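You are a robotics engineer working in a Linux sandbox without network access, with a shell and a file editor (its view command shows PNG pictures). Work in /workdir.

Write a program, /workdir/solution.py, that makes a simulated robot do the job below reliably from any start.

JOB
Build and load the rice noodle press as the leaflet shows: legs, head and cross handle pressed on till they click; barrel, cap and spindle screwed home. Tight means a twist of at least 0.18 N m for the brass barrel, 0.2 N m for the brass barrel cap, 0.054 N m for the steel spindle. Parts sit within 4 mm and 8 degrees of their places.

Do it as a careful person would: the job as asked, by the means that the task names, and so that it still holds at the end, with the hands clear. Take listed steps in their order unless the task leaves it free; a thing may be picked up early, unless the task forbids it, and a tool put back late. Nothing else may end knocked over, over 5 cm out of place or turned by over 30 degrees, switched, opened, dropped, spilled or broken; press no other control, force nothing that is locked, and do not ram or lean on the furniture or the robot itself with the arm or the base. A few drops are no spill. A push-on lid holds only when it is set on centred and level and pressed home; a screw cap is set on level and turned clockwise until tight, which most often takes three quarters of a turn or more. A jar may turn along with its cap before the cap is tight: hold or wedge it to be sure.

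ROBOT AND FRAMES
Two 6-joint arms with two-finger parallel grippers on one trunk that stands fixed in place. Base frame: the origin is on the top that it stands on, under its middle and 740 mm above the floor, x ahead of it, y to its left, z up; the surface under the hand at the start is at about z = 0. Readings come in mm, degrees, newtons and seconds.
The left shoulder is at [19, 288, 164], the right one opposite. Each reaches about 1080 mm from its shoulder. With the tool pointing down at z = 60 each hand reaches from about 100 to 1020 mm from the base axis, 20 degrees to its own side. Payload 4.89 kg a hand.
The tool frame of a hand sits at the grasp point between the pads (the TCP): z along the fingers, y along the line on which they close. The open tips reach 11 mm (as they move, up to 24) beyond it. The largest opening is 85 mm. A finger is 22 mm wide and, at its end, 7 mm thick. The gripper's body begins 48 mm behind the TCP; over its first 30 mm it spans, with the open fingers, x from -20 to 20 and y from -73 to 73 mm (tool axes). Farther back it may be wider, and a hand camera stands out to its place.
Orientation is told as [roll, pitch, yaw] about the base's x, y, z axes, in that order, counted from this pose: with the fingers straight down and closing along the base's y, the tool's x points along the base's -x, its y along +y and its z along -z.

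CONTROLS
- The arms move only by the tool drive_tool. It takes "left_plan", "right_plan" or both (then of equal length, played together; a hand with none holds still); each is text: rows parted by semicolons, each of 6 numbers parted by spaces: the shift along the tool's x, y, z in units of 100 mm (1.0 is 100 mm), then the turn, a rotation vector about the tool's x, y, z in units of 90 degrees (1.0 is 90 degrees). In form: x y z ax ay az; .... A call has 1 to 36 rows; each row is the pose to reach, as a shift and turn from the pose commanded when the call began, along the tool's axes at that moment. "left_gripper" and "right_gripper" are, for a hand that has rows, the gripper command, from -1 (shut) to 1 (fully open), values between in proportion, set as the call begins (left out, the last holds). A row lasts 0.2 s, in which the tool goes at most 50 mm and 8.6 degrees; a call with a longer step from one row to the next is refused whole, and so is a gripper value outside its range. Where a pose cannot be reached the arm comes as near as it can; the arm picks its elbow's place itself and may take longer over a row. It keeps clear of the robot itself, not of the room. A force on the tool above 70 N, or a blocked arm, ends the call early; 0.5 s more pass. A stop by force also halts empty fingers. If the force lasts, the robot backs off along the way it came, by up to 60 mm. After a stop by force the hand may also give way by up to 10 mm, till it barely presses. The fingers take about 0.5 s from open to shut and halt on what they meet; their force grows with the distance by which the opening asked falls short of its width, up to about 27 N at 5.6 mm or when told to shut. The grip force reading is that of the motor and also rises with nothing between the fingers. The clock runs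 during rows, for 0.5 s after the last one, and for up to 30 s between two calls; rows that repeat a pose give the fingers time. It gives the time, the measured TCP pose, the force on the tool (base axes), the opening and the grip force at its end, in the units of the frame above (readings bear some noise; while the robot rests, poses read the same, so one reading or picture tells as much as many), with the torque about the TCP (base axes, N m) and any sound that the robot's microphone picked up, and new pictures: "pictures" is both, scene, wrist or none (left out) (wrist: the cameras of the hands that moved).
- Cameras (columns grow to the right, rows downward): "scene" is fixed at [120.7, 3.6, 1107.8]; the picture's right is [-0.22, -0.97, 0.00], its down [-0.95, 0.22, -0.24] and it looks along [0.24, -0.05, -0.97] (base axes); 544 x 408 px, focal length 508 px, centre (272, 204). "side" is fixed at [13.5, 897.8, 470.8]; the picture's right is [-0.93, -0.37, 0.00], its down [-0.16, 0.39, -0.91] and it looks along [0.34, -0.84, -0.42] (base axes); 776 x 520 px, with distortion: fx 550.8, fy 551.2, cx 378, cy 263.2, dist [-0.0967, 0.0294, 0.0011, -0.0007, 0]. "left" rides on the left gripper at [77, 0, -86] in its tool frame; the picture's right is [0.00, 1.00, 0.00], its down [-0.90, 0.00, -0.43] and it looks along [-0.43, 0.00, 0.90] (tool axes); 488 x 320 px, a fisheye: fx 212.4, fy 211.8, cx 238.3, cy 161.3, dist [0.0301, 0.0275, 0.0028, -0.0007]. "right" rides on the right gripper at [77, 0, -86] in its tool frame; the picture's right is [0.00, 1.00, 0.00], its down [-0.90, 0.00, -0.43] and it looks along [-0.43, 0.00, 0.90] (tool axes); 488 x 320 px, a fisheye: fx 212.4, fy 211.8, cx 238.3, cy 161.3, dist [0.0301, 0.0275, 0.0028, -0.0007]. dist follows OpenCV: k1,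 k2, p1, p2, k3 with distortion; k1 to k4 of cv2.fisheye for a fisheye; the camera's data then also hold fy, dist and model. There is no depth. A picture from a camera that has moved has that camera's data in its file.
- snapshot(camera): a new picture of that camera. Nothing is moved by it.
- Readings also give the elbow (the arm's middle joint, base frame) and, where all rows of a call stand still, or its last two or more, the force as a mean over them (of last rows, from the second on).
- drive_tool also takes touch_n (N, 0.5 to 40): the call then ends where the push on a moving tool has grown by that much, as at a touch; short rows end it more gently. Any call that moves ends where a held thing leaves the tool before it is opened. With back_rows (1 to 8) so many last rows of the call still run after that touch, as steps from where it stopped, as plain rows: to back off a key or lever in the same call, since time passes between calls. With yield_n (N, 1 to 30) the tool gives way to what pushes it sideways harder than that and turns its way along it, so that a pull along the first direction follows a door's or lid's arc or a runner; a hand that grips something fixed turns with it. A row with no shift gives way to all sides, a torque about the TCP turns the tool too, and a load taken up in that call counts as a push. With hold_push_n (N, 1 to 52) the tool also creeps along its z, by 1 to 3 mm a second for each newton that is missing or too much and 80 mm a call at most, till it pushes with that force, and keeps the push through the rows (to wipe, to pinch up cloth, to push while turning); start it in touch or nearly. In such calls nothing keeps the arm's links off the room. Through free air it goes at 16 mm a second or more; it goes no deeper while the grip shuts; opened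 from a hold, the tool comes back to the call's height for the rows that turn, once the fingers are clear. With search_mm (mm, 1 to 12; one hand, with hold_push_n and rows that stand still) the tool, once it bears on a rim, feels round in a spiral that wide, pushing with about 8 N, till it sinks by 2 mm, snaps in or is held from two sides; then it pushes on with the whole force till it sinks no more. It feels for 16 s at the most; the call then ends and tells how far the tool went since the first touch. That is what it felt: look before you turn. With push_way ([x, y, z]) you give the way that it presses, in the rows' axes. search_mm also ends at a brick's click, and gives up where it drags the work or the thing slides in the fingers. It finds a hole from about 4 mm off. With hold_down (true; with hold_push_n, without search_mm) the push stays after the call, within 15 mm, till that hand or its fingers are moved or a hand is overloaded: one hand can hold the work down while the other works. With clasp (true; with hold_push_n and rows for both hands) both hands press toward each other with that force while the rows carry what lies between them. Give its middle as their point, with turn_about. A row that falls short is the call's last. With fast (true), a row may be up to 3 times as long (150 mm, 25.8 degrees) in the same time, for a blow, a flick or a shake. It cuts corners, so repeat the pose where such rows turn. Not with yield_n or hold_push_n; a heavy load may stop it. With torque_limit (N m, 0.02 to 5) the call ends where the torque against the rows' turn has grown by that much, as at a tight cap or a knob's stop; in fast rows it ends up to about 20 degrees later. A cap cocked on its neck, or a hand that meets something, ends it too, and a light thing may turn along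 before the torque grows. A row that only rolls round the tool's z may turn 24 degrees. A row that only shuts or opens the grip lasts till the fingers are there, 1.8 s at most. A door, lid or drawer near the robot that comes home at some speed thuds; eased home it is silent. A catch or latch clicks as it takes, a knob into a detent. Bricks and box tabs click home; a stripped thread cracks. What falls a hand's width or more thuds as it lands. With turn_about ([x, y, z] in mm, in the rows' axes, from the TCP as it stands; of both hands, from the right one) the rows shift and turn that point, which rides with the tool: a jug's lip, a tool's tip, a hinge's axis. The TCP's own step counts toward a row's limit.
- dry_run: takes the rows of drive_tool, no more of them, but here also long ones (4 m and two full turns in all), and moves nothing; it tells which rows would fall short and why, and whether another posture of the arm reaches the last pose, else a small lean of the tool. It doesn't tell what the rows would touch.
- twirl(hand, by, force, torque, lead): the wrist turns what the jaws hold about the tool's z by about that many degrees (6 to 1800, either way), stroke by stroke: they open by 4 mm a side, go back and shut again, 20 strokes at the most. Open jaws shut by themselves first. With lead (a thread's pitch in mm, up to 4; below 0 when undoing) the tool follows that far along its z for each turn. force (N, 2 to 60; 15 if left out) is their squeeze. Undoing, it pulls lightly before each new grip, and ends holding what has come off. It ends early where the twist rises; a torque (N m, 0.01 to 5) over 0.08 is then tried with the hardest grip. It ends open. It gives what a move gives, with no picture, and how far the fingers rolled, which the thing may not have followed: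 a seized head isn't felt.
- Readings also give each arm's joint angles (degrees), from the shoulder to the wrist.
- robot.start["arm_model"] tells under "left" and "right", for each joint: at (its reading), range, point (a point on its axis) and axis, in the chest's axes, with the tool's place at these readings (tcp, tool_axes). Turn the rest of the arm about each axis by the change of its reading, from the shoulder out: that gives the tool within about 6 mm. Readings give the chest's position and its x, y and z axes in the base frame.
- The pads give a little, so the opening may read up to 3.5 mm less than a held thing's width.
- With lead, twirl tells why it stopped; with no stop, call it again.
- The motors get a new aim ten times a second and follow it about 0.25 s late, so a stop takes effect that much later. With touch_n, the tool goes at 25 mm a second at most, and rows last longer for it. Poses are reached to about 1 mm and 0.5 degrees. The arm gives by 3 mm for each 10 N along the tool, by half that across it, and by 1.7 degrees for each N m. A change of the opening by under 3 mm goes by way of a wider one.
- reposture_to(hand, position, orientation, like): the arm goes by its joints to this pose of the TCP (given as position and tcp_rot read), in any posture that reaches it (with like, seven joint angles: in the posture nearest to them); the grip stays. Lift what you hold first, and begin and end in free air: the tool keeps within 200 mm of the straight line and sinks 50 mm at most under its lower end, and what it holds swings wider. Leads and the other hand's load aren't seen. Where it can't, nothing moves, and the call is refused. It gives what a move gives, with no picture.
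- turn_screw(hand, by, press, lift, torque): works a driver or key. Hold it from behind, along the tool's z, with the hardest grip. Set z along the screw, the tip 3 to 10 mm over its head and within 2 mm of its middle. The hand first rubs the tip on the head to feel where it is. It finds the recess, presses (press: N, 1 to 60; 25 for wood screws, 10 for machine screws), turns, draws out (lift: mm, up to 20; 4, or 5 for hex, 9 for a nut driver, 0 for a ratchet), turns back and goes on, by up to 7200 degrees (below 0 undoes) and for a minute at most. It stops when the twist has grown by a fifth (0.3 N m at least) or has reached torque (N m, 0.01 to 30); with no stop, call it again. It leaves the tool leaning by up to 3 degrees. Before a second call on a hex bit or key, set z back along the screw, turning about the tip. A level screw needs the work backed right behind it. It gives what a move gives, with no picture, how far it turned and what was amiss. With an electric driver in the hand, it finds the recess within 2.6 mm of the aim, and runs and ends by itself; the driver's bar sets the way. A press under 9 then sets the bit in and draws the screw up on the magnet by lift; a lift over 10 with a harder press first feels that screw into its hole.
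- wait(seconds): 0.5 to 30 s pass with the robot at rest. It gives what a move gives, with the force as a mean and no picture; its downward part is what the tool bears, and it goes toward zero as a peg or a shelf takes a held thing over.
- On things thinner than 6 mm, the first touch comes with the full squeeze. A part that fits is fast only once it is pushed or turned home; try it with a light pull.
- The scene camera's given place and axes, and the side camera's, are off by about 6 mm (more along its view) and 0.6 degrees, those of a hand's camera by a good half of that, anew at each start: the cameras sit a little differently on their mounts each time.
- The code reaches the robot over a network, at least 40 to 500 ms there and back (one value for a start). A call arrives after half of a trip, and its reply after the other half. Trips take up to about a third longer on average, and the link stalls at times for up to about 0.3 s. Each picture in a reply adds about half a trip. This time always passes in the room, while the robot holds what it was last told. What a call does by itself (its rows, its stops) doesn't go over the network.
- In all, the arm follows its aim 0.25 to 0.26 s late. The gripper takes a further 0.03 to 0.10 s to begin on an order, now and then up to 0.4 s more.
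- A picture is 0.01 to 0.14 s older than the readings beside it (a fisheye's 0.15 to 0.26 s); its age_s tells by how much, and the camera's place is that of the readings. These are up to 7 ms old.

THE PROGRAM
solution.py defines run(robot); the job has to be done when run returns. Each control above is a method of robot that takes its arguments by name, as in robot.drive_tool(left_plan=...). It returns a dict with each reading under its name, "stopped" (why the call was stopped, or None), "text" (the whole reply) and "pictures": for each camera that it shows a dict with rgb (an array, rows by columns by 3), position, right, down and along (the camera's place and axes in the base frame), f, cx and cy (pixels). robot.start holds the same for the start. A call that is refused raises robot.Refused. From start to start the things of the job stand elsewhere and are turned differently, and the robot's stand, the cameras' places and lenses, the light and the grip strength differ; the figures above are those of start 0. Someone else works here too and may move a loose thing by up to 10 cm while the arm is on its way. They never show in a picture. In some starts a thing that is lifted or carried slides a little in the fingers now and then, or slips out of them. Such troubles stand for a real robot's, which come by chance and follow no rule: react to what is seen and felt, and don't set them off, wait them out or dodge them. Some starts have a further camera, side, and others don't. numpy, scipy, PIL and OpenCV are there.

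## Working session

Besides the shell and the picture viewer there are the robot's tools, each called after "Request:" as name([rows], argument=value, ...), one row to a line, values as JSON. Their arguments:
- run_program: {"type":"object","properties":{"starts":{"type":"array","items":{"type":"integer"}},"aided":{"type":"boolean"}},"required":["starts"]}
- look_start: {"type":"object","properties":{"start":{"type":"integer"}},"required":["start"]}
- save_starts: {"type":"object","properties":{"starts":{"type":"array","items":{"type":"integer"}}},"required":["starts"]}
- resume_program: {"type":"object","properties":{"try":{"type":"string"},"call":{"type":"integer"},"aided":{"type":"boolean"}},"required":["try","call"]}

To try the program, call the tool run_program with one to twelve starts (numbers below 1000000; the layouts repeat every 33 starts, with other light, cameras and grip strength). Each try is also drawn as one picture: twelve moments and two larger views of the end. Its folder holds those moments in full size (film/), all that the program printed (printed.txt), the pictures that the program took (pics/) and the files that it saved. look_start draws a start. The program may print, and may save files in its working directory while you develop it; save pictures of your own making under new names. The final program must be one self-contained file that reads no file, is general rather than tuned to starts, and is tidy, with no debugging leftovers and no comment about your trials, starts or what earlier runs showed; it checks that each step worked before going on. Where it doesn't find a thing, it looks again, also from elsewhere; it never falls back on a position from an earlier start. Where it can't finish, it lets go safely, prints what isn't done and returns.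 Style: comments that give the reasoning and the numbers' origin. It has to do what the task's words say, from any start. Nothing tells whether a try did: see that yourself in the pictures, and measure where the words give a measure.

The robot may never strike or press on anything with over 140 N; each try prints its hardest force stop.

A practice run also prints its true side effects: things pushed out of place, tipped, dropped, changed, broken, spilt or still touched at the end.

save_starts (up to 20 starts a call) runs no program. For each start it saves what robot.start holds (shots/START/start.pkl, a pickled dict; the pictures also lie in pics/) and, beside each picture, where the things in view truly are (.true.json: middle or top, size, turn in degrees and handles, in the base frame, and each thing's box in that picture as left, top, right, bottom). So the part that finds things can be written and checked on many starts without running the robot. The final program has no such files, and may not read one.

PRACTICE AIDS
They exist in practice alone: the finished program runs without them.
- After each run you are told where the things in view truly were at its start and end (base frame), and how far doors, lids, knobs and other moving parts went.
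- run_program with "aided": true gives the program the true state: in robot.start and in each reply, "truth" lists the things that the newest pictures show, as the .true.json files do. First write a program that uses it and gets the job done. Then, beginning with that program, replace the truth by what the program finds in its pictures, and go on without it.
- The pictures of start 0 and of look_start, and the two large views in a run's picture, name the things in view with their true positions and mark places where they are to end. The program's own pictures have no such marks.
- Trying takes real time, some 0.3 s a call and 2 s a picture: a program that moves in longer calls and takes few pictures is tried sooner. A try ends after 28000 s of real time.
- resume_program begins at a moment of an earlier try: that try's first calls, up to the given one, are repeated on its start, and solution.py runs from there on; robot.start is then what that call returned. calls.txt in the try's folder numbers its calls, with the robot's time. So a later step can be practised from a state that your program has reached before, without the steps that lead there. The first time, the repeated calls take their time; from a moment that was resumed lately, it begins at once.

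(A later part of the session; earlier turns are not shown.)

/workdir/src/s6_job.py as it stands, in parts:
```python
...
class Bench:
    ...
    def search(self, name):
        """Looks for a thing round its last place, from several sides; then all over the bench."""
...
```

Request:
run_program(starts=[0,1,2,3,8,11,14,20,22,24,28,30], aided=true)

```text
start 0: the program ran to its end; ended at 866 s after 443 calls; force stops 0; side effects: none; picture: runs/029_start0/film.png
truly, at the start (base frame, mm): noodle press base middle [320.0, 9.0, 11.0], turned -93.0 degrees; noodle dish middle [230.0, 188.0, 21.0], turned -143.0 degrees; pierced brass disc middle [238.0, -150.0, 23.0], turned -90.0 degrees; rice dough roll middle [428.0, -364.0, 29.0], turned -73.0 degrees; wooden piston middle [168.0, -163.0, 13.0], turned 173.0 degrees; steel leg middle [413.0, 332.0, 50.0], turned -89.0 degrees; steel leg middle [414.0, 262.0, 50.0], turned -89.0 degrees; steel leg middle [414.0, 192.0, 50.0], turned -89.0 degrees; three-armed press head middle [270.0, 386.0, 24.0], turned -118.0 degrees; brass barrel middle [422.0, -219.0, 46.0], turned 165.0 degrees; brass barrel cap middle [246.0, -234.0, 23.0], turned -135.0 degrees; steel spindle middle [393.0, -126.0, 44.0], turned 117.0 degrees; cross handle middle [323.0, -295.0, 27.0], turned -90.0 degrees; noodle press leaflet middle [601.0, 89.0, 133.0], turned -92.0 degrees; press barrel board middle [328.0, -240.0, 17.0], turned -90.0 degrees; press frame board middle [323.0, 282.0, 12.0], turned -89.0 degrees
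truly, at the end (base frame, mm): noodle press base middle [320.0, 9.0, 11.0], turned -93.0 degrees; noodle dish middle [319.0, 9.0, 19.0], turned -146.0 degrees; pierced brass disc middle [320.0, 9.0, 83.0], turned -75.0 degrees; rice dough roll middle [319.0, 8.0, 103.0], turned -76.0 degrees; wooden piston middle [320.0, 10.0, 133.0], turned 174.0 degrees; steel leg middle [392.0, 5.0, 47.0], turned -122.0 degrees; steel leg middle [280.0, -51.0, 47.0], turned -122.0 degrees; steel leg middle [287.0, 73.0, 47.0], turned -107.0 degrees; three-armed press head middle [337.0, 8.0, 85.0], turned -93.0 degrees; brass barrel middle [319.0, 9.0, 120.0], turned 157.0 degrees; brass barrel cap middle [319.0, 9.0, 156.0], turned -126.0 degrees; steel spindle middle [319.0, 9.0, 179.0], turned 129.0 degrees; cross handle middle [319.0, 9.0, 209.0], turned -84.0 degrees
Not done: the handle can't be grasped where it is. Not yet in the press: handle.

start 1: the program ran to its end; ended at 1443 s after 673 calls; force stops 0; side effects: none; picture: runs/029_start1/film.png
truly, at the start (base frame, mm): noodle press base middle [312.0, -130.0, 11.0], turned -81.0 degrees; noodle dish middle [333.0, 71.0, 21.0], turned -54.0 degrees; pierced brass disc middle [238.0, -300.0, 23.0], turned -90.0 degrees; rice dough roll middle [179.0, -369.0, 17.0], turned -176.0 degrees; wooden piston middle [189.0, -481.0, 21.0], turned 35.0 degrees; steel leg middle [427.0, 215.0, 50.0], turned -91.0 degrees; steel leg middle [426.0, 145.0, 50.0], turned -91.0 degrees; steel leg middle [425.0, 75.0, 50.0], turned -91.0 degrees; three-armed press head middle [170.0, 89.0, 17.0], turned -173.0 degrees; brass barrel middle [392.0, -502.0, 46.0], turned 102.0 degrees; brass barrel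 cap middle [412.0, -337.0, 23.0], turned -115.0 degrees; steel spindle middle [464.0, -506.0, 32.0], turned -32.0 degrees; cross handle middle [323.0, -445.0, 27.0], turned -90.0 degrees; press barrel board middle [328.0, -390.0, 17.0], turned -90.0 degrees; noodle press leaflet middle [614.0, -111.0, 133.0], turned -92.0 degrees; press frame board middle [336.0, 166.0, 12.0], turned -91.0 degrees
truly, at the end (base frame, mm): noodle press base middle [312.0, -130.0, 11.0], turned -81.0 degrees; noodle dish middle [312.0, -128.0, 19.0], turned -59.0 degrees; pierced brass disc middle [311.0, -130.0, 83.0], turned -101.0 degrees; rice dough roll middle [310.0, -128.0, 103.0], turned -167.0 degrees; wooden piston middle [311.0, -129.0, 133.0], turned 39.0 degrees; steel leg middle [286.0, -197.0, 47.0], turned -122.0 degrees; steel leg middle [267.0, -73.0, 47.0], turned -111.0 degrees; steel leg middle [383.0, -119.0, 47.0], turned -94.0 degrees; three-armed press head middle [305.0, -146.0, 85.0], turned 158.0 degrees; brass barrel middle [312.0, -129.0, 120.0], turned 139.0 degrees; brass barrel cap middle [312.0, -129.0, 156.0], turned -120.0 degrees; steel spindle middle [312.0, -129.0, 179.0], turned 21.0 degrees; cross handle middle [312.0, -129.0, 209.0], turned -21.0 degrees
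truly, parts that move: brown carton right top flap turns from 90 (shut) to 0 (open) degrees: -0 at the start, -0 to -0 on the way, -0 at the end
Not done: not all of the joints have clicked. Not yet in the press: nothing.

start 2: the program ran to its end; ended at 1475 s after 597 calls; force stops 0; side effects: none; picture: runs/029_start2/film.png
truly, at the start (base frame, mm): noodle press base middle [301.0, 38.0, 11.0], turned -92.0 degrees; noodle dish middle [207.0, 272.0, 20.0], turned 136.0 degrees; pierced brass disc middle [241.0, -160.0, 23.0], turned -88.0 degrees; rice dough roll middle [174.0, -353.0, 17.0], turned 84.0 degrees; wooden piston middle [416.0, -333.0, 25.0], turned 21.0 degrees; steel leg middle [426.0, 368.0, 50.0], turned -88.0 degrees; steel leg middle [429.0, 298.0, 50.0], turned -88.0 degrees; steel leg middle [432.0, 228.0, 50.0], turned -88.0 degrees; three-armed press head middle [257.0, 454.0, 24.0], turned -33.0 degrees; brass barrel middle [148.0, -178.0, 34.0], turned -122.0 degrees; brass barrel cap middle [259.0, -243.0, 23.0], turned -150.0 degrees; steel spindle middle [468.0, -67.0, 32.0], turned 51.0 degrees; cross handle middle [332.0, -301.0, 27.0], turned -88.0 degrees; noodle press leaflet middle [637.0, 38.0, 133.0], turned -84.0 degrees; press barrel board middle [335.0, -246.0, 17.0], turned -88.0 degrees; press frame board middle [339.0, 314.0, 12.0], turned -88.0 degrees
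truly, at the end (base frame, mm): noodle press base middle [301.0, 38.0, 11.0], turned -92.0 degrees; noodle dish middle [207.0, 272.0, 20.0], turned 136.0 degrees; pierced brass disc middle [241.0, -160.0, 23.0], turned -88.0 degrees; rice dough roll middle [174.0, -353.0, 17.0], turned 84.0 degrees; wooden piston middle [416.0, -333.0, 25.0], turned 21.0 degrees; steel leg middle [426.0, 368.0, 50.0], turned -88.0 degrees; steel leg middle [429.0, 298.0, 50.0], turned -88.0 degrees; steel leg middle [432.0, 228.0, 50.0], turned -88.0 degrees; three-armed press head middle [257.0, 454.0, 24.0], turned -33.0 degrees; brass barrel middle [148.0, -178.0, 34.0], turned -122.0 degrees; brass barrel cap middle [259.0, -243.0, 23.0], turned -150.0 degrees; steel spindle middle [468.0, -67.0, 32.0], turned 51.0 degrees; cross handle middle [332.0, -301.0, 27.0], turned -88.0 degrees
Not done: the dish is nowhere to be seen. Not yet in the press: leg 1, leg 2, leg 3, dish, head, disc, barrel, dough, piston, cap, spindle, handle.

start 3: the program ran to its end; ended at 1023 s after 462 calls; force stops 0; side effects: none; picture: runs/029_start3/film.png
truly, at the start (base frame, mm): noodle press base middle [245.0, 78.0, 11.0], turned -83.0 degrees; noodle dish middle [179.0, 287.0, 21.0], turned -118.0 degrees; pierced brass disc middle [189.0, -96.0, 23.0], turned -95.0 degrees; rice dough roll middle [331.0, -321.0, 29.0], turned 55.0 degrees; wooden piston middle [159.0, -324.0, 21.0], turned 3.0 degrees; steel leg middle [360.0, 414.0, 50.0], turned -95.0 degrees; steel leg middle [354.0, 344.0, 50.0], turned -95.0 degrees; steel leg middle [347.0, 274.0, 50.0], turned -95.0 degrees; three-armed press head middle [230.0, 455.0, 24.0], turned 33.0 degrees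; brass barrel middle [373.0, -171.0, 46.0], turned 88.0 degrees; brass barrel cap middle [166.0, -218.0, 23.0], turned -126.0 degrees; steel spindle middle [418.0, -23.0, 32.0], turned -5.0 degrees; cross handle middle [261.0, -248.0, 27.0], turned -95.0 degrees; noodle press leaflet middle [569.0, 51.0, 133.0], turned -89.0 degrees; press barrel board middle [271.0, -193.0, 17.0], turned -95.0 degrees
truly, at the end (base frame, mm): noodle press base middle [245.0, 79.0, 11.0], turned -83.0 degrees; noodle dish middle [245.0, 77.0, 19.0], turned -108.0 degrees; pierced brass disc middle [244.0, 80.0, 83.0], turned -98.0 degrees; rice dough roll middle [244.0, 78.0, 103.0], turned 54.0 degrees; wooden piston middle [245.0, 79.0, 133.0], turned 20.0 degrees; steel leg middle [217.0, 13.0, 47.0], turned -156.0 degrees; steel leg middle [202.0, 136.0, 47.0], turned -145.0 degrees; steel leg middle [316.0, 87.0, 47.0], turned -113.0 degrees; three-armed press head middle [234.0, 93.0, 85.0], turned 36.0 degrees; brass barrel middle [245.0, 79.0, 120.0], turned 91.0 degrees; brass barrel cap middle [245.0, 79.0, 156.0], turned -118.0 degrees; steel spindle middle [245.0, 79.0, 179.0], turned 0.0 degrees; cross handle middle [245.0, 79.0, 209.0], turned -82.0 degrees

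start 8: the program ran to its end; ended at 1654 s after 982 calls; force stops 0; side effects: none; picture: runs/029_start8/film.png
truly, at the start (base frame, mm): noodle press base middle [304.0, 22.0, 11.0], turned -90.0 degrees; noodle dish middle [205.0, 186.0, 21.0], turned -174.0 degrees; pierced brass disc middle [212.0, -169.0, 23.0], turned -86.0 degrees; rice dough roll middle [500.0, -304.0, 17.0], turned -108.0 degrees; wooden piston middle [155.0, -295.0, 13.0], turned 17.0 degrees; steel leg middle [407.0, 339.0, 50.0], turned -90.0 degrees; steel leg middle [407.0, 269.0, 50.0], turned -90.0 degrees; steel leg middle [407.0, 199.0, 50.0], turned -90.0 degrees; three-armed press head middle [293.0, 368.0, 24.0], turned -63.0 degrees; brass barrel middle [221.0, -447.0, 25.0], turned -2.0 degrees; brass barrel cap middle [394.0, -169.0, 23.0], turned 17.0 degrees; steel spindle middle [444.0, -233.0, 32.0], turned 176.0 degrees; cross handle middle [307.0, -307.0, 27.0], turned -86.0 degrees; noodle press leaflet middle [612.0, 60.0, 133.0], turned -87.0 degrees; press barrel board middle [308.0, -252.0, 17.0], turned -86.0 degrees; press frame board middle [317.0, 289.0, 12.0], turned -90.0 degrees
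truly, at the end (base frame, mm): noodle press base middle [304.0, 22.0, 11.0], turned -90.0 degrees; noodle dish middle [305.0, 21.0, 19.0], turned -171.0 degrees; pierced brass disc middle [305.0, 22.0, 83.0], turned -79.0 degrees; rice dough roll middle [304.0, 22.0, 103.0], turned -98.0 degrees; wooden piston middle [305.0, 22.0, 133.0], turned 23.0 degrees; steel leg middle [268.0, -40.0, 47.0], turned -131.0 degrees; steel leg middle [268.0, 84.0, 47.0], turned -106.0 degrees; steel leg middle [376.0, 22.0, 47.0], turned -103.0 degrees; three-armed press head middle [322.0, 22.0, 85.0], turned -90.0 degrees; brass barrel middle [304.0, 22.0, 120.0], turned -32.0 degrees; brass barrel cap middle [305.0, 22.0, 156.0], turned 8.0 degrees; steel spindle middle [444.0, -233.0, 32.0], turned 176.0 degrees; cross handle middle [307.0, -307.0, 27.0], turned -86.0 degrees
Not done: the cap would not go into its place. Not yet in the press: cap, spindle, handle.

start 11: the program ran to its end; ended at 1309 s after 631 calls; force stops 0; side effects: none; picture: runs/029_start11/film.png
truly, at the start (base frame, mm): noodle press base middle [324.0, -144.0, 11.0], turned -87.0 degrees; noodle dish middle [180.0, 48.0, 15.0], turned 21.0 degrees; pierced brass disc middle [238.0, -300.0, 23.0], turned -90.0 degrees; rice dough roll middle [174.0, -406.0, 18.0], turned -85.0 degrees; wooden piston middle [257.0, -513.0, 25.0], turned -126.0 degrees; steel leg middle [416.0, 224.0, 50.0], turned -84.0 degrees; steel leg middle [423.0, 154.0, 50.0], turned -84.0 degrees; steel leg middle [430.0, 85.0, 50.0], turned -84.0 degrees; three-armed press head middle [199.0, 246.0, 25.0], turned -28.0 degrees; brass barrel middle [446.0, -371.0, 46.0], turned -146.0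 degrees; brass barrel cap middle [155.0, -314.0, 11.0], turned -99.0 degrees; steel spindle middle [449.0, -285.0, 44.0], turned -156.0 degrees; cross handle middle [323.0, -445.0, 27.0], turned -90.0 degrees; noodle press leaflet middle [611.0, -121.0, 133.0], turned -90.0 degrees; press barrel board middle [328.0, -390.0, 17.0], turned -90.0 degrees; press frame board middle [331.0, 165.0, 12.0], turned -84.0 degrees
truly, at the end (base frame, mm): noodle press base middle [324.0, -144.0, 11.0], turned -87.0 degrees; noodle dish middle [324.0, -143.0, 19.0], turned 60.0 degrees; pierced brass disc middle [324.0, -145.0, 83.0], turned -92.0 degrees; rice dough roll middle [322.0, -142.0, 103.0], turned -142.0 degrees; wooden piston middle [324.0, -143.0, 133.0], turned 46.0 degrees; steel leg middle [291.0, -208.0, 47.0], turned -117.0 degrees; steel leg middle [285.0, -84.0, 47.0], turned -101.0 degrees; steel leg middle [396.0, -141.0, 47.0], turned -84.0 degrees; three-armed press head middle [341.0, -143.0, 85.0], turned -87.0 degrees; brass barrel middle [323.0, -144.0, 120.0], turned -148.0 degrees; brass barrel cap middle [323.0, -144.0, 156.0], turned 66.0 degrees; steel spindle middle [323.0, -144.0, 179.0], turned -152.0 degrees; cross handle middle [323.0, -144.0, 209.0], turned -26.0 degrees
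truly, parts that move: brown carton right top flap turns from 90 (shut) to 0 (open) degrees: -0 at the start, -0 to -0 on the way, -0 at the end
Not done: not all of the joints have clicked. Not yet in the press: nothing.

start 14: the program ran to its end; ended at 1167 s after 590 calls; force stops 0; side effects: none; picture: runs/029_start14/film.png
truly, at the start (base frame, mm): noodle press base middle [282.0, 21.0, 11.0], turned -90.0 degrees; noodle dish middle [313.0, 212.0, 21.0], turned 106.0 degrees; pierced brass disc middle [238.0, -150.0, 23.0], turned -90.0 degrees; rice dough roll middle [165.0, -141.0, 17.0], turned -93.0 degrees; wooden piston middle [211.0, -384.0, 20.0], turned 34.0 degrees; steel leg middle [418.0, 360.0, 50.0], turned -90.0 degrees; steel leg middle [418.0, 290.0, 50.0], turned -90.0 degrees; steel leg middle [418.0, 220.0, 50.0], turned -90.0 degrees; three-armed press head middle [281.0, 379.0, 24.0], turned 37.0 degrees; brass barrel middle [220.0, -277.0, 46.0], turned 99.0 degrees; brass barrel cap middle [439.0, -378.0, 19.0], turned -18.0 degrees; steel spindle middle [384.0, -243.0, 44.0], turned -169.0 degrees; cross handle middle [323.0, -295.0, 27.0], turned -90.0 degrees; noodle press leaflet middle [622.0, -40.0, 133.0], turned -86.0 degrees; press frame board middle [328.0, 310.0, 12.0], turned -90.0 degrees
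truly, at the end (base frame, mm): noodle press base middle [282.0, 21.0, 11.0], turned -90.0 degrees; noodle dish middle [281.0, 21.0, 19.0], turned 92.0 degrees; pierced brass disc middle [282.0, 20.0, 83.0], turned -91.0 degrees; rice dough roll middle [281.0, 21.0, 103.0], turned -74.0 degrees; wooden piston middle [282.0, 22.0, 133.0], turned 35.0 degrees; steel leg middle [354.0, 21.0, 47.0], turned -121.0 degrees; steel leg middle [246.0, -41.0, 47.0], turned -130.0 degrees; steel leg middle [246.0, 83.0, 47.0], turned -103.0 degrees; three-armed press head middle [273.0, 36.0, 85.0], turned 30.0 degrees; brass barrel middle [282.0, 21.0, 120.0], turned 81.0 degrees; brass barrel cap middle [282.0, 21.0, 156.0], turned 98.0 degrees; steel spindle middle [282.0, 21.0, 179.0], turned -140.0 degrees; cross handle middle [282.0, 21.0, 209.0], turned -90.0 degrees
Not done: not all of the joints have clicked. Not yet in the press: nothing.

start 20: the program ran to its end; ended at 1638 s after 736 calls; force stops 0; side effects: none; picture: runs/029_start20/film.png
truly, at the start (base frame, mm): noodle press base middle [306.0, 35.0, 11.0], turned -85.0 degrees; noodle dish middle [531.0, 395.0, 9.0], turned 169.0 degrees; pierced brass disc middle [256.0, -147.0, 23.0], turned -92.0 degrees; rice dough roll middle [498.0, -257.0, 17.0], turned 24.0 degrees; wooden piston middle [212.0, -361.0, 25.0], turned 118.0 degrees; steel leg middle [436.0, 373.0, 50.0], turned -99.0 degrees; steel leg middle [425.0, 304.0, 50.0], turned -99.0 degrees; steel leg middle [415.0, 235.0, 50.0], turned -99.0 degrees; three-armed press head middle [254.0, 381.0, 24.0], turned -71.0 degrees; brass barrel middle [411.0, -249.0, 46.0], turned 141.0 degrees; brass barrel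 cap middle [146.0, -126.0, 11.0], turned 113.0 degrees; steel spindle middle [499.0, -371.0, 10.0], turned -133.0 degrees; cross handle middle [335.0, -295.0, 27.0], turned -92.0 degrees; noodle press leaflet middle [620.0, 61.0, 133.0], turned -88.0 degrees; press barrel board middle [342.0, -240.0, 17.0], turned -92.0 degrees; press frame board middle [340.0, 338.0, 12.0], turned -99.0 degrees
truly, at the end (base frame, mm): noodle press base middle [306.0, 35.0, 11.0], turned -85.0 degrees; noodle dish middle [304.0, 35.0, 19.0], turned 146.0 degrees; pierced brass disc middle [305.0, 34.0, 83.0], turned -87.0 degrees; wooden piston middle [307.0, 35.0, 133.0], turned 124.0 degrees; steel leg middle [275.0, -30.0, 47.0], turned -144.0 degrees; steel leg middle [264.0, 94.0, 47.0], turned -124.0 degrees; steel leg middle [377.0, 41.0, 47.0], turned -116.0 degrees; three-armed press head middle [324.0, 36.0, 85.0], turned -86.0 degrees; brass barrel middle [306.0, 35.0, 120.0], turned 144.0 degrees; brass barrel cap middle [306.0, 35.0, 156.0], turned 129.0 degrees; steel spindle middle [306.0, 35.0, 179.0], turned -89.0 degrees; cross handle middle [306.0, 35.0, 209.0], turned -85.0 degrees
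Not done: not all of the joints have clicked. Not yet in the press: nothing.

start 22: the program ran to its end; ended at 1558 s after 668 calls; force stops 0; side effects: none; picture: runs/029_start22/film.png
truly, at the start (base frame, mm): noodle press base middle [319.0, -76.0, 11.0], turned -83.0 degrees; noodle dish middle [331.0, 140.0, 21.0], turned 77.0 degrees; pierced brass disc middle [234.0, -264.0, 23.0], turned -82.0 degrees; rice dough roll middle [251.0, -392.0, 29.0], turned 29.0 degrees; wooden piston middle [211.0, -463.0, 22.0], turned -61.0 degrees; steel leg middle [421.0, 275.0, 50.0], turned -97.0 degrees; steel leg middle [413.0, 206.0, 50.0], turned -97.0 degrees; steel leg middle [404.0, 136.0, 50.0], turned -97.0 degrees; three-armed press head middle [468.0, 385.0, 20.0], turned -20.0 degrees; brass barrel middle [138.0, -297.0, 34.0], turned -100.0 degrees; brass barrel cap middle [493.0, -431.0, 19.0], turned 146.0 degrees; steel spindle middle [391.0, -392.0, 44.0], turned -18.0 degrees; cross handle middle [338.0, -396.0, 27.0], turned -82.0 degrees; noodle press leaflet middle [630.0, -96.0, 133.0], turned -85.0 degrees; press barrel board middle [335.0, -341.0, 17.0], turned -82.0 degrees; press frame board middle [326.0, 237.0, 12.0], turned -97.0 degrees
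truly, at the end (base frame, mm): noodle press base middle [319.0, -76.0, 11.0], turned -83.0 degrees; noodle dish middle [331.0, 140.0, 21.0], turned 77.0 degrees; pierced brass disc middle [234.0, -264.0, 23.0], turned -82.0 degrees; rice dough roll middle [251.0, -392.0, 29.0], turned 29.0 degrees; wooden piston middle [211.0, -463.0, 22.0], turned -61.0 degrees; steel leg middle [421.0, 275.0, 50.0], turned -97.0 degrees; steel leg middle [412.0, 206.0, 50.0], turned -97.0 degrees; steel leg middle [391.0, -68.0, 47.0], turned -113.0 degrees; three-armed press head middle [468.0, 385.0, 20.0], turned -20.0 degrees; brass barrel middle [138.0, -297.0, 34.0], turned -100.0 degrees; brass barrel cap middle [493.0, -431.0, 19.0], turned 146.0 degrees; steel spindle middle [391.0, -392.0, 44.0], turned -18.0 degrees; cross handle middle [338.0, -396.0, 27.0], turned -82.0 degrees
Not done: the leg 2 is nowhere to be seen. Not yet in the press: leg 2, leg 3, dish, head, disc, barrel, dough, piston, cap, spindle, handle.

start 24: the program ran to its end; ended at 2218 s after 686 calls; force stops 0; side effects: none; picture: runs/029_start24/film.png
truly, at the start (base frame, mm): noodle press base middle [339.0, 20.0, 11.0], turned -84.0 degrees; noodle dish middle [219.0, 230.0, 21.0], turned 18.0 degrees; pierced brass disc middle [238.0, -150.0, 23.0], turned -90.0 degrees; rice dough roll middle [250.0, -354.0, 29.0], turned -163.0 degrees; wooden piston middle [165.0, -288.0, 13.0], turned -48.0 degrees; steel leg middle [420.0, 379.0, 50.0], turned -91.0 degrees; steel leg middle [419.0, 309.0, 50.0], turned -91.0 degrees; steel leg middle [418.0, 239.0, 50.0], turned -91.0 degrees; three-armed press head middle [212.0, 410.0, 26.0], turned -63.0 degrees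; brass barrel middle [402.0, -430.0, 25.0], turned -2.0 degrees; brass barrel cap middle [453.0, -153.0, 23.0], turned -143.0 degrees; steel spindle middle [161.0, -218.0, 32.0], turned -154.0 degrees; cross handle middle [323.0, -295.0, 27.0], turned -90.0 degrees; noodle press leaflet middle [636.0, -90.0, 133.0], turned -92.0 degrees; press barrel board middle [328.0, -240.0, 17.0], turned -90.0 degrees; press frame board middle [329.0, 330.0, 12.0], turned -91.0 degrees
truly, at the end (base frame, mm): noodle press base middle [339.0, 20.0, 11.0], turned -84.0 degrees; noodle dish middle [338.0, 19.0, 19.0], turned 11.0 degrees; pierced brass disc middle [238.0, -150.0, 23.0], turned -90.0 degrees; rice dough roll middle [250.0, -354.0, 29.0], turned -163.0 degrees; wooden piston middle [165.0, -288.0, 13.0], turned -48.0 degrees; steel leg middle [310.0, -48.0, 48.0], turned -144.0 degrees; steel leg middle [296.0, 78.0, 47.0], turned -113.0 degrees; steel leg middle [410.0, 28.0, 47.0], turned -99.0 degrees; three-armed press head middle [357.0, 18.0, 80.0], turned -92.0 degrees; brass barrel middle [402.0, -430.0, 25.0], turned -2.0 degrees; brass barrel cap middle [453.0, -153.0, 23.0], turned -143.0 degrees; steel spindle middle [161.0, -218.0, 32.0], turned -154.0 degrees; cross handle middle [323.0, -295.0, 27.0], turned -90.0 degrees
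Not done: the head is nowhere to be seen. Not yet in the press: head, disc, barrel, dough, piston, cap, spindle, handle.

start 28: the program ran to its end; ended at 2133 s after 667 calls; force stops 0; side effects: none; picture: runs/029_start28/film.png
truly, at the start (base frame, mm): noodle press base middle [252.0, 27.0, 11.0], turned -17.0 degrees; noodle dish middle [220.0, 243.0, 21.0], turned 3.0 degrees; pierced brass disc middle [188.0, -150.0, 23.0], turned -90.0 degrees; rice dough roll middle [324.0, -389.0, 22.0], turned 45.0 degrees; wooden piston middle [275.0, -160.0, 25.0], turned 55.0 degrees; steel leg middle [362.0, 362.0, 50.0], turned -92.0 degrees; steel leg middle [359.0, 292.0, 50.0], turned -92.0 degrees; steel leg middle [357.0, 222.0, 50.0], turned -92.0 degrees; three-armed press head middle [232.0, 403.0, 24.0], turned -156.0 degrees; brass barrel middle [388.0, -165.0, 46.0], turned 129.0 degrees; brass barrel cap middle [406.0, -307.0, 23.0], turned 126.0 degrees; steel spindle middle [196.0, -380.0, 32.0], turned 176.0 degrees; cross handle middle [273.0, -295.0, 27.0], turned -90.0 degrees; noodle press leaflet middle [577.0, -61.0, 133.0], turned -91.0 degrees; press barrel board middle [278.0, -240.0, 17.0], turned -90.0 degrees
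truly, at the end (base frame, mm): noodle press base middle [252.0, 27.0, 11.0], turned -17.0 degrees; noodle dish middle [251.0, 26.0, 19.0], turned 34.0 degrees; pierced brass disc middle [188.0, -150.0, 23.0], turned -90.0 degrees; rice dough roll middle [324.0, -389.0, 22.0], turned 45.0 degrees; wooden piston middle [275.0, -160.0, 25.0], turned 55.0 degrees; steel leg middle [301.0, -25.0, 47.0], turned -137.0 degrees; steel leg middle [182.0, 10.0, 47.0], turned -136.0 degrees; steel leg middle [272.0, 96.0, 47.0], turned -107.0 degrees; three-armed press head middle [287.0, 12.0, 45.0], turned -126.0 degrees; brass barrel middle [388.0, -165.0, 46.0], turned 129.0 degrees; brass barrel cap middle [406.0, -307.0, 23.0], turned 126.0 degrees; steel spindle middle [196.0, -380.0, 32.0], turned 176.0 degrees; cross handle middle [273.0, -295.0, 27.0], turned -90.0 degrees
Not done: the head is nowhere to be seen. Not yet in the press: head, disc, barrel, dough, piston, cap, spindle, handle.

start 30: the program ran to its end; ended at 1164 s after 606 calls; force stops 0; side effects: none; picture: runs/029_start30/film.png
truly, at the start (base frame, mm): noodle press base middle [288.0, 35.0, 11.0], turned -90.0 degrees; noodle dish middle [325.0, 210.0, 21.0], turned -132.0 degrees; pierced brass disc middle [239.0, -152.0, 23.0], turned -89.0 degrees; rice dough roll middle [442.0, -203.0, 29.0], turned 159.0 degrees; wooden piston middle [479.0, -321.0, 19.0], turned 84.0 degrees; steel leg middle [427.0, 349.0, 50.0], turned -94.0 degrees; steel leg middle [423.0, 279.0, 50.0], turned -94.0 degrees; steel leg middle [418.0, 209.0, 50.0], turned -94.0 degrees; three-armed press head middle [294.0, 442.0, 24.0], turned 137.0 degrees; brass barrel middle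 [220.0, -400.0, 39.0], turned 4.0 degrees; brass barrel cap middle [152.0, -272.0, 11.0], turned 92.0 degrees; steel spindle middle [474.0, -139.0, 32.0], turned 104.0 degrees; cross handle middle [327.0, -296.0, 27.0], turned -89.0 degrees; noodle press leaflet middle [625.0, 62.0, 133.0], turned -95.0 degrees; press barrel board middle [331.0, -240.0, 17.0], turned -89.0 degrees; press frame board middle [334.0, 305.0, 12.0], turned -94.0 degrees
truly, at the end (base frame, mm): noodle press base middle [288.0, 36.0, 11.0], turned -90.0 degrees; noodle dish middle [288.0, 39.0, 21.0], turned -118.0 degrees; pierced brass disc middle [288.0, 34.0, 83.0], turned -81.0 degrees; rice dough roll middle [287.0, 37.0, 103.0], turned -170.0 degrees; wooden piston middle [289.0, 35.0, 133.0], turned 126.0 degrees; steel leg middle [360.0, 36.0, 47.0], turned -118.0 degrees; steel leg middle [252.0, -27.0, 47.0], turned -132.0 degrees; steel leg middle [252.0, 98.0, 47.0], turned -105.0 degrees; three-armed press head middle [279.0, 20.0, 85.0], turned 149.0 degrees; brass barrel middle [288.0, 36.0, 120.0], turned 2.0 degrees; brass barrel cap middle [288.0, 36.0, 156.0], turned 91.0 degrees; steel spindle middle [288.0, 36.0, 179.0], turned 118.0 degrees; cross handle middle [288.0, 36.0, 209.0], turned -90.0 degrees
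Not done: not all of the joints have clicked. Not yet in the press: nothing.
```

```bash
cd /workdir; pkill -f "sleep 120"; pkill -f mon.txt; tail -qn1 runs/029_*/notes.txt; awk 'NR%15==2 || NR%15==3' /tmp/mon.txt | cut -c1-70 | head -12; grep -hE "SLIP|SLID|NOT |RAISE|FAILED|!!|SEARCH|ASIDE|CRASH|TROUBLE" runs/029_*/notes.txt | wc -l
for s in 0 1 3 11 14 20 30; do echo "== $s"; grep -E "SLIP|SLID|NOT |RAISE|FAILED|!!|SEARCH|ASIDE|CRASH|TROUBLE|found|screwed" runs/029_start$s/notes.txt | cut -c1-170 | head -14; done
```

```text
[443|866] END real 2138 cpu 147 rss 313 vm
[673|1443] END real 2867 cpu 208 rss 459 vm
[631|1309] END real 2859 cpu 195 rss 327 vm
[590|1167] END real 2455 cpu 163 rss 311 vm
[597|1475] END real 2836 cpu 420 rss 437 vm
[736|1638] END real 3123 cpu 257 rss 442 vm
[668|1558] END real 3074 cpu 425 rss 488 vm
[686|2218] END real 4512 cpu 1108 rss 481 vm
[667|2133] END real 4510 cpu 1112 rss 489 vm
[462|1022] END real 2198 cpu 139 rss 336 vm
[606|1164] END real 2474 cpu 161 rss 311 vm
[982|1654] END real 3809 cpu 168 rss 314 vm
Mem:            3987         420        3430          13         355  
 19:43:42 up  3:50,  0 users,  load average: 0.73, 0.58, 0.37
Mem:            3987        2980         820          13         408  
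 19:53:43 up  4:00,  0 users,  load average: 11.25, 9.11, 4.58
Mem:            3987        3272         549          13         391  
 20:03:44 up  4:10,  0 users,  load average: 2.16, 3.31, 3.53
Mem:            3987        3364         506          13         346  
 20:14:02 up  4:20,  0 users,  load average: 0.64, 1.78, 2.68
Mem:            3987        3084         760          13         374  
 20:24:03 up  4:30,  0 users,  load average: 1.62, 2.05, 2.49
Mem:            3987        2048        1781          13         389  
 20:34:03 up  4:40,  0 users,  load average: 1.27, 1.40, 1.89
157
== 0
[101|223] load 0.55/0.82 SLID d [-0.4  0.5  0.9] [-3.1  2.  -0.1] err[ 2.  -0.4 -0.4] tilt 3/3
[177|365] load -0.02/0.50 SLID d [1.  0.1 7.7] [0.2 2.5 0. ] err[-0.5  0.8 -1.1] tilt 2/0
[226|443] screwed barrel twists [0.03, 0.0, 0.07, 0.05, 0.05, 0.29] clicked 5
[326|627] screwed cap twists [0.03, -0.03, 0.02, 0.02, 0.03, 0.4] clicked 1
[405|755] screwed spindle twists [0.03, -0.02, 0.01, -0.01, 0.02, 0.0, -0.02, 0.04, 0.24] clicked 0
[442|831] NOT SEATED handle err[-0.3  0.3 -0.8] tilt 12/0 calls 3 clicked 4
[442|831] RAISE the handle can't be grasped where it is
[442|831] TROUBLE []
[442|831] RAISE the handle can't be grasped where it is
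[442|831] TROUBLE []
[442|831] RAISE the handle can't be grasped where it is
[442|831] TROUBLE []
[442|831] RAISE the handle can't be grasped where it is
[442|831] TROUBLE []
== 1
[36|72] SEARCH spindle
[108|262] found spindle [ 464.2 -506.2   32. ] 0.72 tilt 0 err[ 0.2 -0.2  0. ] tilt 0/0
[287|612] screwed barrel twists [0.02, 0.0, 0.03, 0.03, 0.02, -0.02, 0.39] clicked 0
[406|823] screwed cap twists [0.03, -0.06, 0.04, 0.01, 0.0, 0.1, 0.29] clicked 0
[485|952] screwed spindle twists [0.03, 0.02, -0.02, 0.03, -0.02, 0.01, -0.03, -0.07, 0.17] clicked 2
[672|1437] RAISE not all of the joints have clicked
[672|1437] TROUBLE []
== 3
[4|11] !! ['the right forearm leant on something, up to 10 N']
[36|80] SEARCH spindle
[68|188] found spindle [418.7 -23.1  32.1] 0.75 tilt 0 err[ 0.7 -0.1  0.1] tilt 0/0
[241|556] screwed barrel twists [-0.01, 0.01, 0.03, -0.02, 0.01, 0.11, 0.33] clicked 0
[347|777] screwed cap twists [0.03, 0.03, 0.05, 0.0, 0.03, 0.38] clicked 1
[423|920] screwed spindle twists [0.05, 0.02, -0.03, 0.04, -0.01, 0.0, 0.02, -0.03, 0.19] clicked 1
== 11
[50|129] RAISE the leg 1 has slipped out of the fingers
[50|129] SLIP [('leg 1', array([ 397.3, -141.2,   97.8]))]
[107|231] load 0.57/0.96 SLID d [0.2 0.6 1.9] [2.3 2.8 0.1] err[ 0.3 -1.3 -0.7] tilt 3/3
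[216|431] screwed barrel twists [-0.01, 0.0, 0.03, 0.03, 0.03, 0.1, 0.49] clicked 4
[225|455] GRIP FAILED 52.5 [-1.6  2.1  0.6]
[227|458] SEARCH dough
[231|466] found dough [ 175.2 -406.5   18.7] 1.39 tilt 85 err[ 1.2 -0.5  0.7] tilt 85/90
[247|503] load 0.08/0.46 SLID d [-0.3  0.1  3.6] [-0.1  1.7  0.1] err[ 2.  -1.  -0.2] tilt 2/176
[273|551] !! ['stopped in row 7 (right hand): the held thing left the tool; the commanded pose is now the measured one']
[273|551] RAISE the piston has slipped out of the fingers
[273|551] SLIP [('piston', array([ 261.1, -516.4,  138.8]))]
[274|553] SEARCH piston
[278|559] found piston [ 319.8 -565.1   19.3] 1.21 tilt 87 err[ 0.8 -1.1 -1.7] tilt 87/90
[355|712] screwed cap twists [0.09, 0.01, 0.02, 0.04, 0.01, 0.35] clicked 1
== 14
[216|406] screwed barrel twists [-0.02, 0.03, -0.01, 0.04, 0.04, 0.08, 0.21] clicked 0
[326|609] screwed cap twists [0.03, 0.0, 0.06, 0.04, 0.0, 0.24] clicked 0
[407|737] screwed spindle twists [-0.02, 0.02, 0.01, 0.02, 0.01, 0.02, 0.02, 0.03, 0.08] clicked 3
[588|1159] RAISE not all of the joints have clicked
[588|1159] TROUBLE []
== 20
[36|71] SEARCH spindle
[106|258] RAISE the spindle is nowhere to be seen
[106|258] TROUBLE []
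[106|258] SEARCH spindle
[176|436] found spindle [ 498.8 -372.4    9.7] 1.00 tilt 82 err[-0.2 -1.4 -0.3] tilt 82/81
[346|763] screwed barrel twists [0.01, -0.02, 0.02, 0.03, 0.02, 0.28] clicked 0
[375|820] load 0.39/1.19 SLID d [-2.1 -0.2  4.6] [ 0.  -9.2 -0. ] err[-0.5 -0.5  1.2] tilt 9/1
[461|991] screwed cap twists [-0.02, 0.07, 0.02, 0.01, 0.04, 0.44] clicked 0
[551|1154] screwed spindle twists [0.03, 0.06, 0.0, 0.01, 0.01, 0.0, 0.0, 0.06, 0.13] clicked 1
[735|1631] RAISE not all of the joints have clicked
[735|1631] TROUBLE []
== 30
[225|408] screwed barrel twists [0.0, 0.02, 0.02, 0.02, 0.07, 0.08, 0.32] clicked 0
[344|613] screwed cap twists [-0.01, -0.01, 0.05, 0.01, 0.06, 0.33] clicked 0
[424|732] screwed spindle twists [0.01, 0.02, 0.03, 0.03, 0.02, -0.01, 0.02, 0.06, 0.08] clicked -1
[604|1156] RAISE not all of the joints have clicked
[604|1156] TROUBLE []
```

```bash
cd /workdir && cat > dev/snd.py <<'E'
import sys,re
# compact sound trace: call number, kind, sounds (s/p), running count
for run in sys.argv[1:]:
    c=0; out=[]
    for l in open(f'/workdir/runs/{run}/log.txt'):
        if l.startswith('*') and ' PLAN ' in l: out.append('\n '+l.split('PLAN ')[1].split(' (')[0].rsplit(' ',1)[0]+':')
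        if l.startswith('*') and ' press ' in l: out.append('|')
        m=re.search(r"heard: ([^'\"]*)",l)
        if m and l[0]=='#':
            w=[x.strip() for x in m.group(1).split(',')]; c+=w.count('snap')-w.count('pop')
            k='T' if 'touch_n' in l else 'H' if 'hold_push' in l else 'G' if 'gripper' in l else 'S' if 'snaps' in l[:40] else 'W' if 'wait' in l[:40] else 'm'
            out.append(k+':'+''.join(x[0] if x in('snap','pop') else f'<{x}>' for x in w)+str(c))
    print(run,' '.join(out))
E
python3 dev/snd.py 029_start{0,30,14,1,3}
```

```text
029_start0 
 leg 1: T:s1 
 leg 2: T:s2 
 leg 3: T:s3 
 dish: 
 head: T:ps3 | T:s4 | 
 disc: 
 barrel: H:ppp1 m:ps1 H:p0 G:s1 G:ss3 m:pp1 G:s2 G:ss4 m:ppp1 G:ss3 m:p2 G:s3 G:s4 m:pps3 G:pss4 m:s5 
 dough: 
 piston: 
 cap: H:ppp2 G:ss4 m:p3 G:s4 G:p3 m:s4 G:pp2 m:s3 G:s4 G:pp2 m:p1 G:s2 G:ss4 m:ppp1 G:ss3 G:s4 m:ppp1 T:sss4 | 
 spindle: T:pp2 H:p1 G:s2 G:s3 m:pp1 G:p0 G:sss3 m:p2 m:pp0 G:sss3 G:pp1 m:p0 G:ss2 G:s3 m:pp1 G:s2 m:p1 G:ss3 m:pp1 G:ss3 m:ppp0 T:sss3 | | T:s4 | 
 handle: H:ppspp1 G:sss4
029_start30 
 leg 1: T:s1 
 leg 2: T:s2 
 leg 3: T:s3 
 dish: 
 head: T:s4 
 disc: 
 barrel: G:ppp1 m:p0 G:ss2 G:s3 m:ppp0 G:ss2 G:s3 m:pp1 G:s2 G:s3 m:s4 m:pppp0 T:sss3 | | T:s4 | 
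 dough: 
 piston: 
 cap: H:ppp1 G:s2 G:sp2 m:s3 G:ppp0 m:s1 G:s2 G:s3 m:p2 G:ps2 G:pp0 G:s1 G:ss3 m:ppp0 G:s1 G:ss3 m:ppp0 T:ssss4 | 
 spindle: T:ppp1 H:s2 m:pp0 G:s1 G:p0 m:ss2 m:pp0 G:ss2 m:pp0 G:s1 G:p0 m:p-1 G:ss1 G:s2 m:p1 G:s2 G:p1 m:p0 G:s1 G:pp-1 m:ss1 G:s2 m:ppp-1 W:s0 G:p-1 T:ss1 | T:s2 | | | | | | T:p1 | T:s2 | T:p1 m:s2 | T:pp0 m:s1 | T:s2 | 
 handle: T:sppp0 G:sss3 T:pp1 | T:ss3 | | | | T:p2 m:s3 | | | | T:p2 m:s3 | T:p2 | T:s3 | T:pp1 | T:ss3 | | T:p2 | T:s3 | T:p2 m:ps2 | T:s3 | T:p2 m:s3 | | | T:p2 m:s3 | | T:p2 | T:sp2 m:sp2 | T:sp2 m:s3 | |
029_start14 
 leg 1: T:s1 
 leg 2: T:s2 
 leg 3: T:s3 
 dish: 
 head: T:ps3 | | T:s4 | 
 disc: 
 barrel: G:p3 m:ppp0 T:ssss4 | 
 dough: 
 piston: 
 cap: H:pppp0 G:s1 G:ss3 m:pp1 G:s2 G:s3 m:p2 G:s3 G:p2 m:p1 G:s2 G:s3 m:pp1 G:s2 G:p1 m:p0 T:sss3 | | T:s4 | 
 spindle: T:ppp1 G:s2 m:sp2 G:s3 m:p2 W:pp0 G:sss3 T:pp1 m:ss3 | T:p2 | T:s3 | | T:p2 m:s3 | | | | T:p2 m:s3 | | | T:p2 m:s3 | 
 handle: T:sp3 T:s4 | | | | | T:p3 m:s4 | | T:p3 m:s4 | | | T:pp2 m:ss4 | T:p3 m:s4 | T:p3 m:s4 | | | | | | | | | | | | T:pp2 m:sps3 | T:sp3 m:s4 | | |
029_start1 
 leg 1: T:s1 
 leg 2: T:s2 
 leg 3: T:s3 
 dish: 
 head: T:s4 
 disc: 
 barrel: T:pp2 H:s3 G:p2 m:pp0 G:s1 G:ss3 m:ppp0 G:sss3 m:ppp0 G:s1 G:s2 m:ss4 G:p3 m:ppp0 T:sss3 | | T:s4 | 
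 dough: 
 piston: 
 cap: T:ppp1 H:s2 G:pssp2 m:ps2 G:pp0 G:sss3 m:ppp0 G:ss2 G:s3 m:ppp0 G:ss2 G:ps2 m:pps1 G:ss3 G:p2 m:pp0 G:s1 G:ss3 m:ppp0 T:ssss4 | 
 spindle: T:ppp1 G:s2 G:s3 m:pp1 G:s2 m:s3 m:ppp0 G:sss3 m:pp1 G:ss3 m:pp1 G:s2 m:p1 G:s2 G:s3 m:pp1 G:ss3 m:ppp0 W:ss2 T:s3 | T:p2 m:s3 | | | T:ppp0 m:ss2 | T:sp2 m:s3 | | | T:p2 m:ps2 | T:sp2 m:s3 | | | 
 handle: T:sppp1 G:s2 T:ss4 | | | | | | | | | | | | T:ppp1 m:sss4 | T:pp2 m:ss4 | | T:p3 | T:s4 | T:p3 m:s4 | | | | T:pp2 m:ss4 | | T:p3 m:s4 | T:p3 | T:s4 | | |
029_start3 
 leg 1: T:s1 
 leg 2: T:s2 
 leg 3: T:s3 
 dish: 
 head: T:s4 
 disc: 
 barrel: m:pppp0 G:ssss4 m:pppp0 T:ssss4 | 
 dough: 
 piston: 
 cap: H:pppp0 G:s1 G:ss3 m:pp1 G:ss3 G:pp1 G:ss3 G:sp3 m:s4 m:ppp1 G:sss4 G:p3 m:spp2 G:s3 G:sps4 m:ppp1 T:ssss5 | 
 spindle: T:pp3 H:p2 G:s3 G:s4 m:pp2 G:ss4 m:p3 G:s4 G:p3 m:p2 G:ss4 m:pp2 G:s3 m:psp2 G:ss4 m:ppp1 G:s2 G:ss4 m:pp2 G:s3 m:sp3 G:s4 m:ppp1 T:ss3 | T:s4 m:p3 | | T:s4 | 
 handle: T:s5
```

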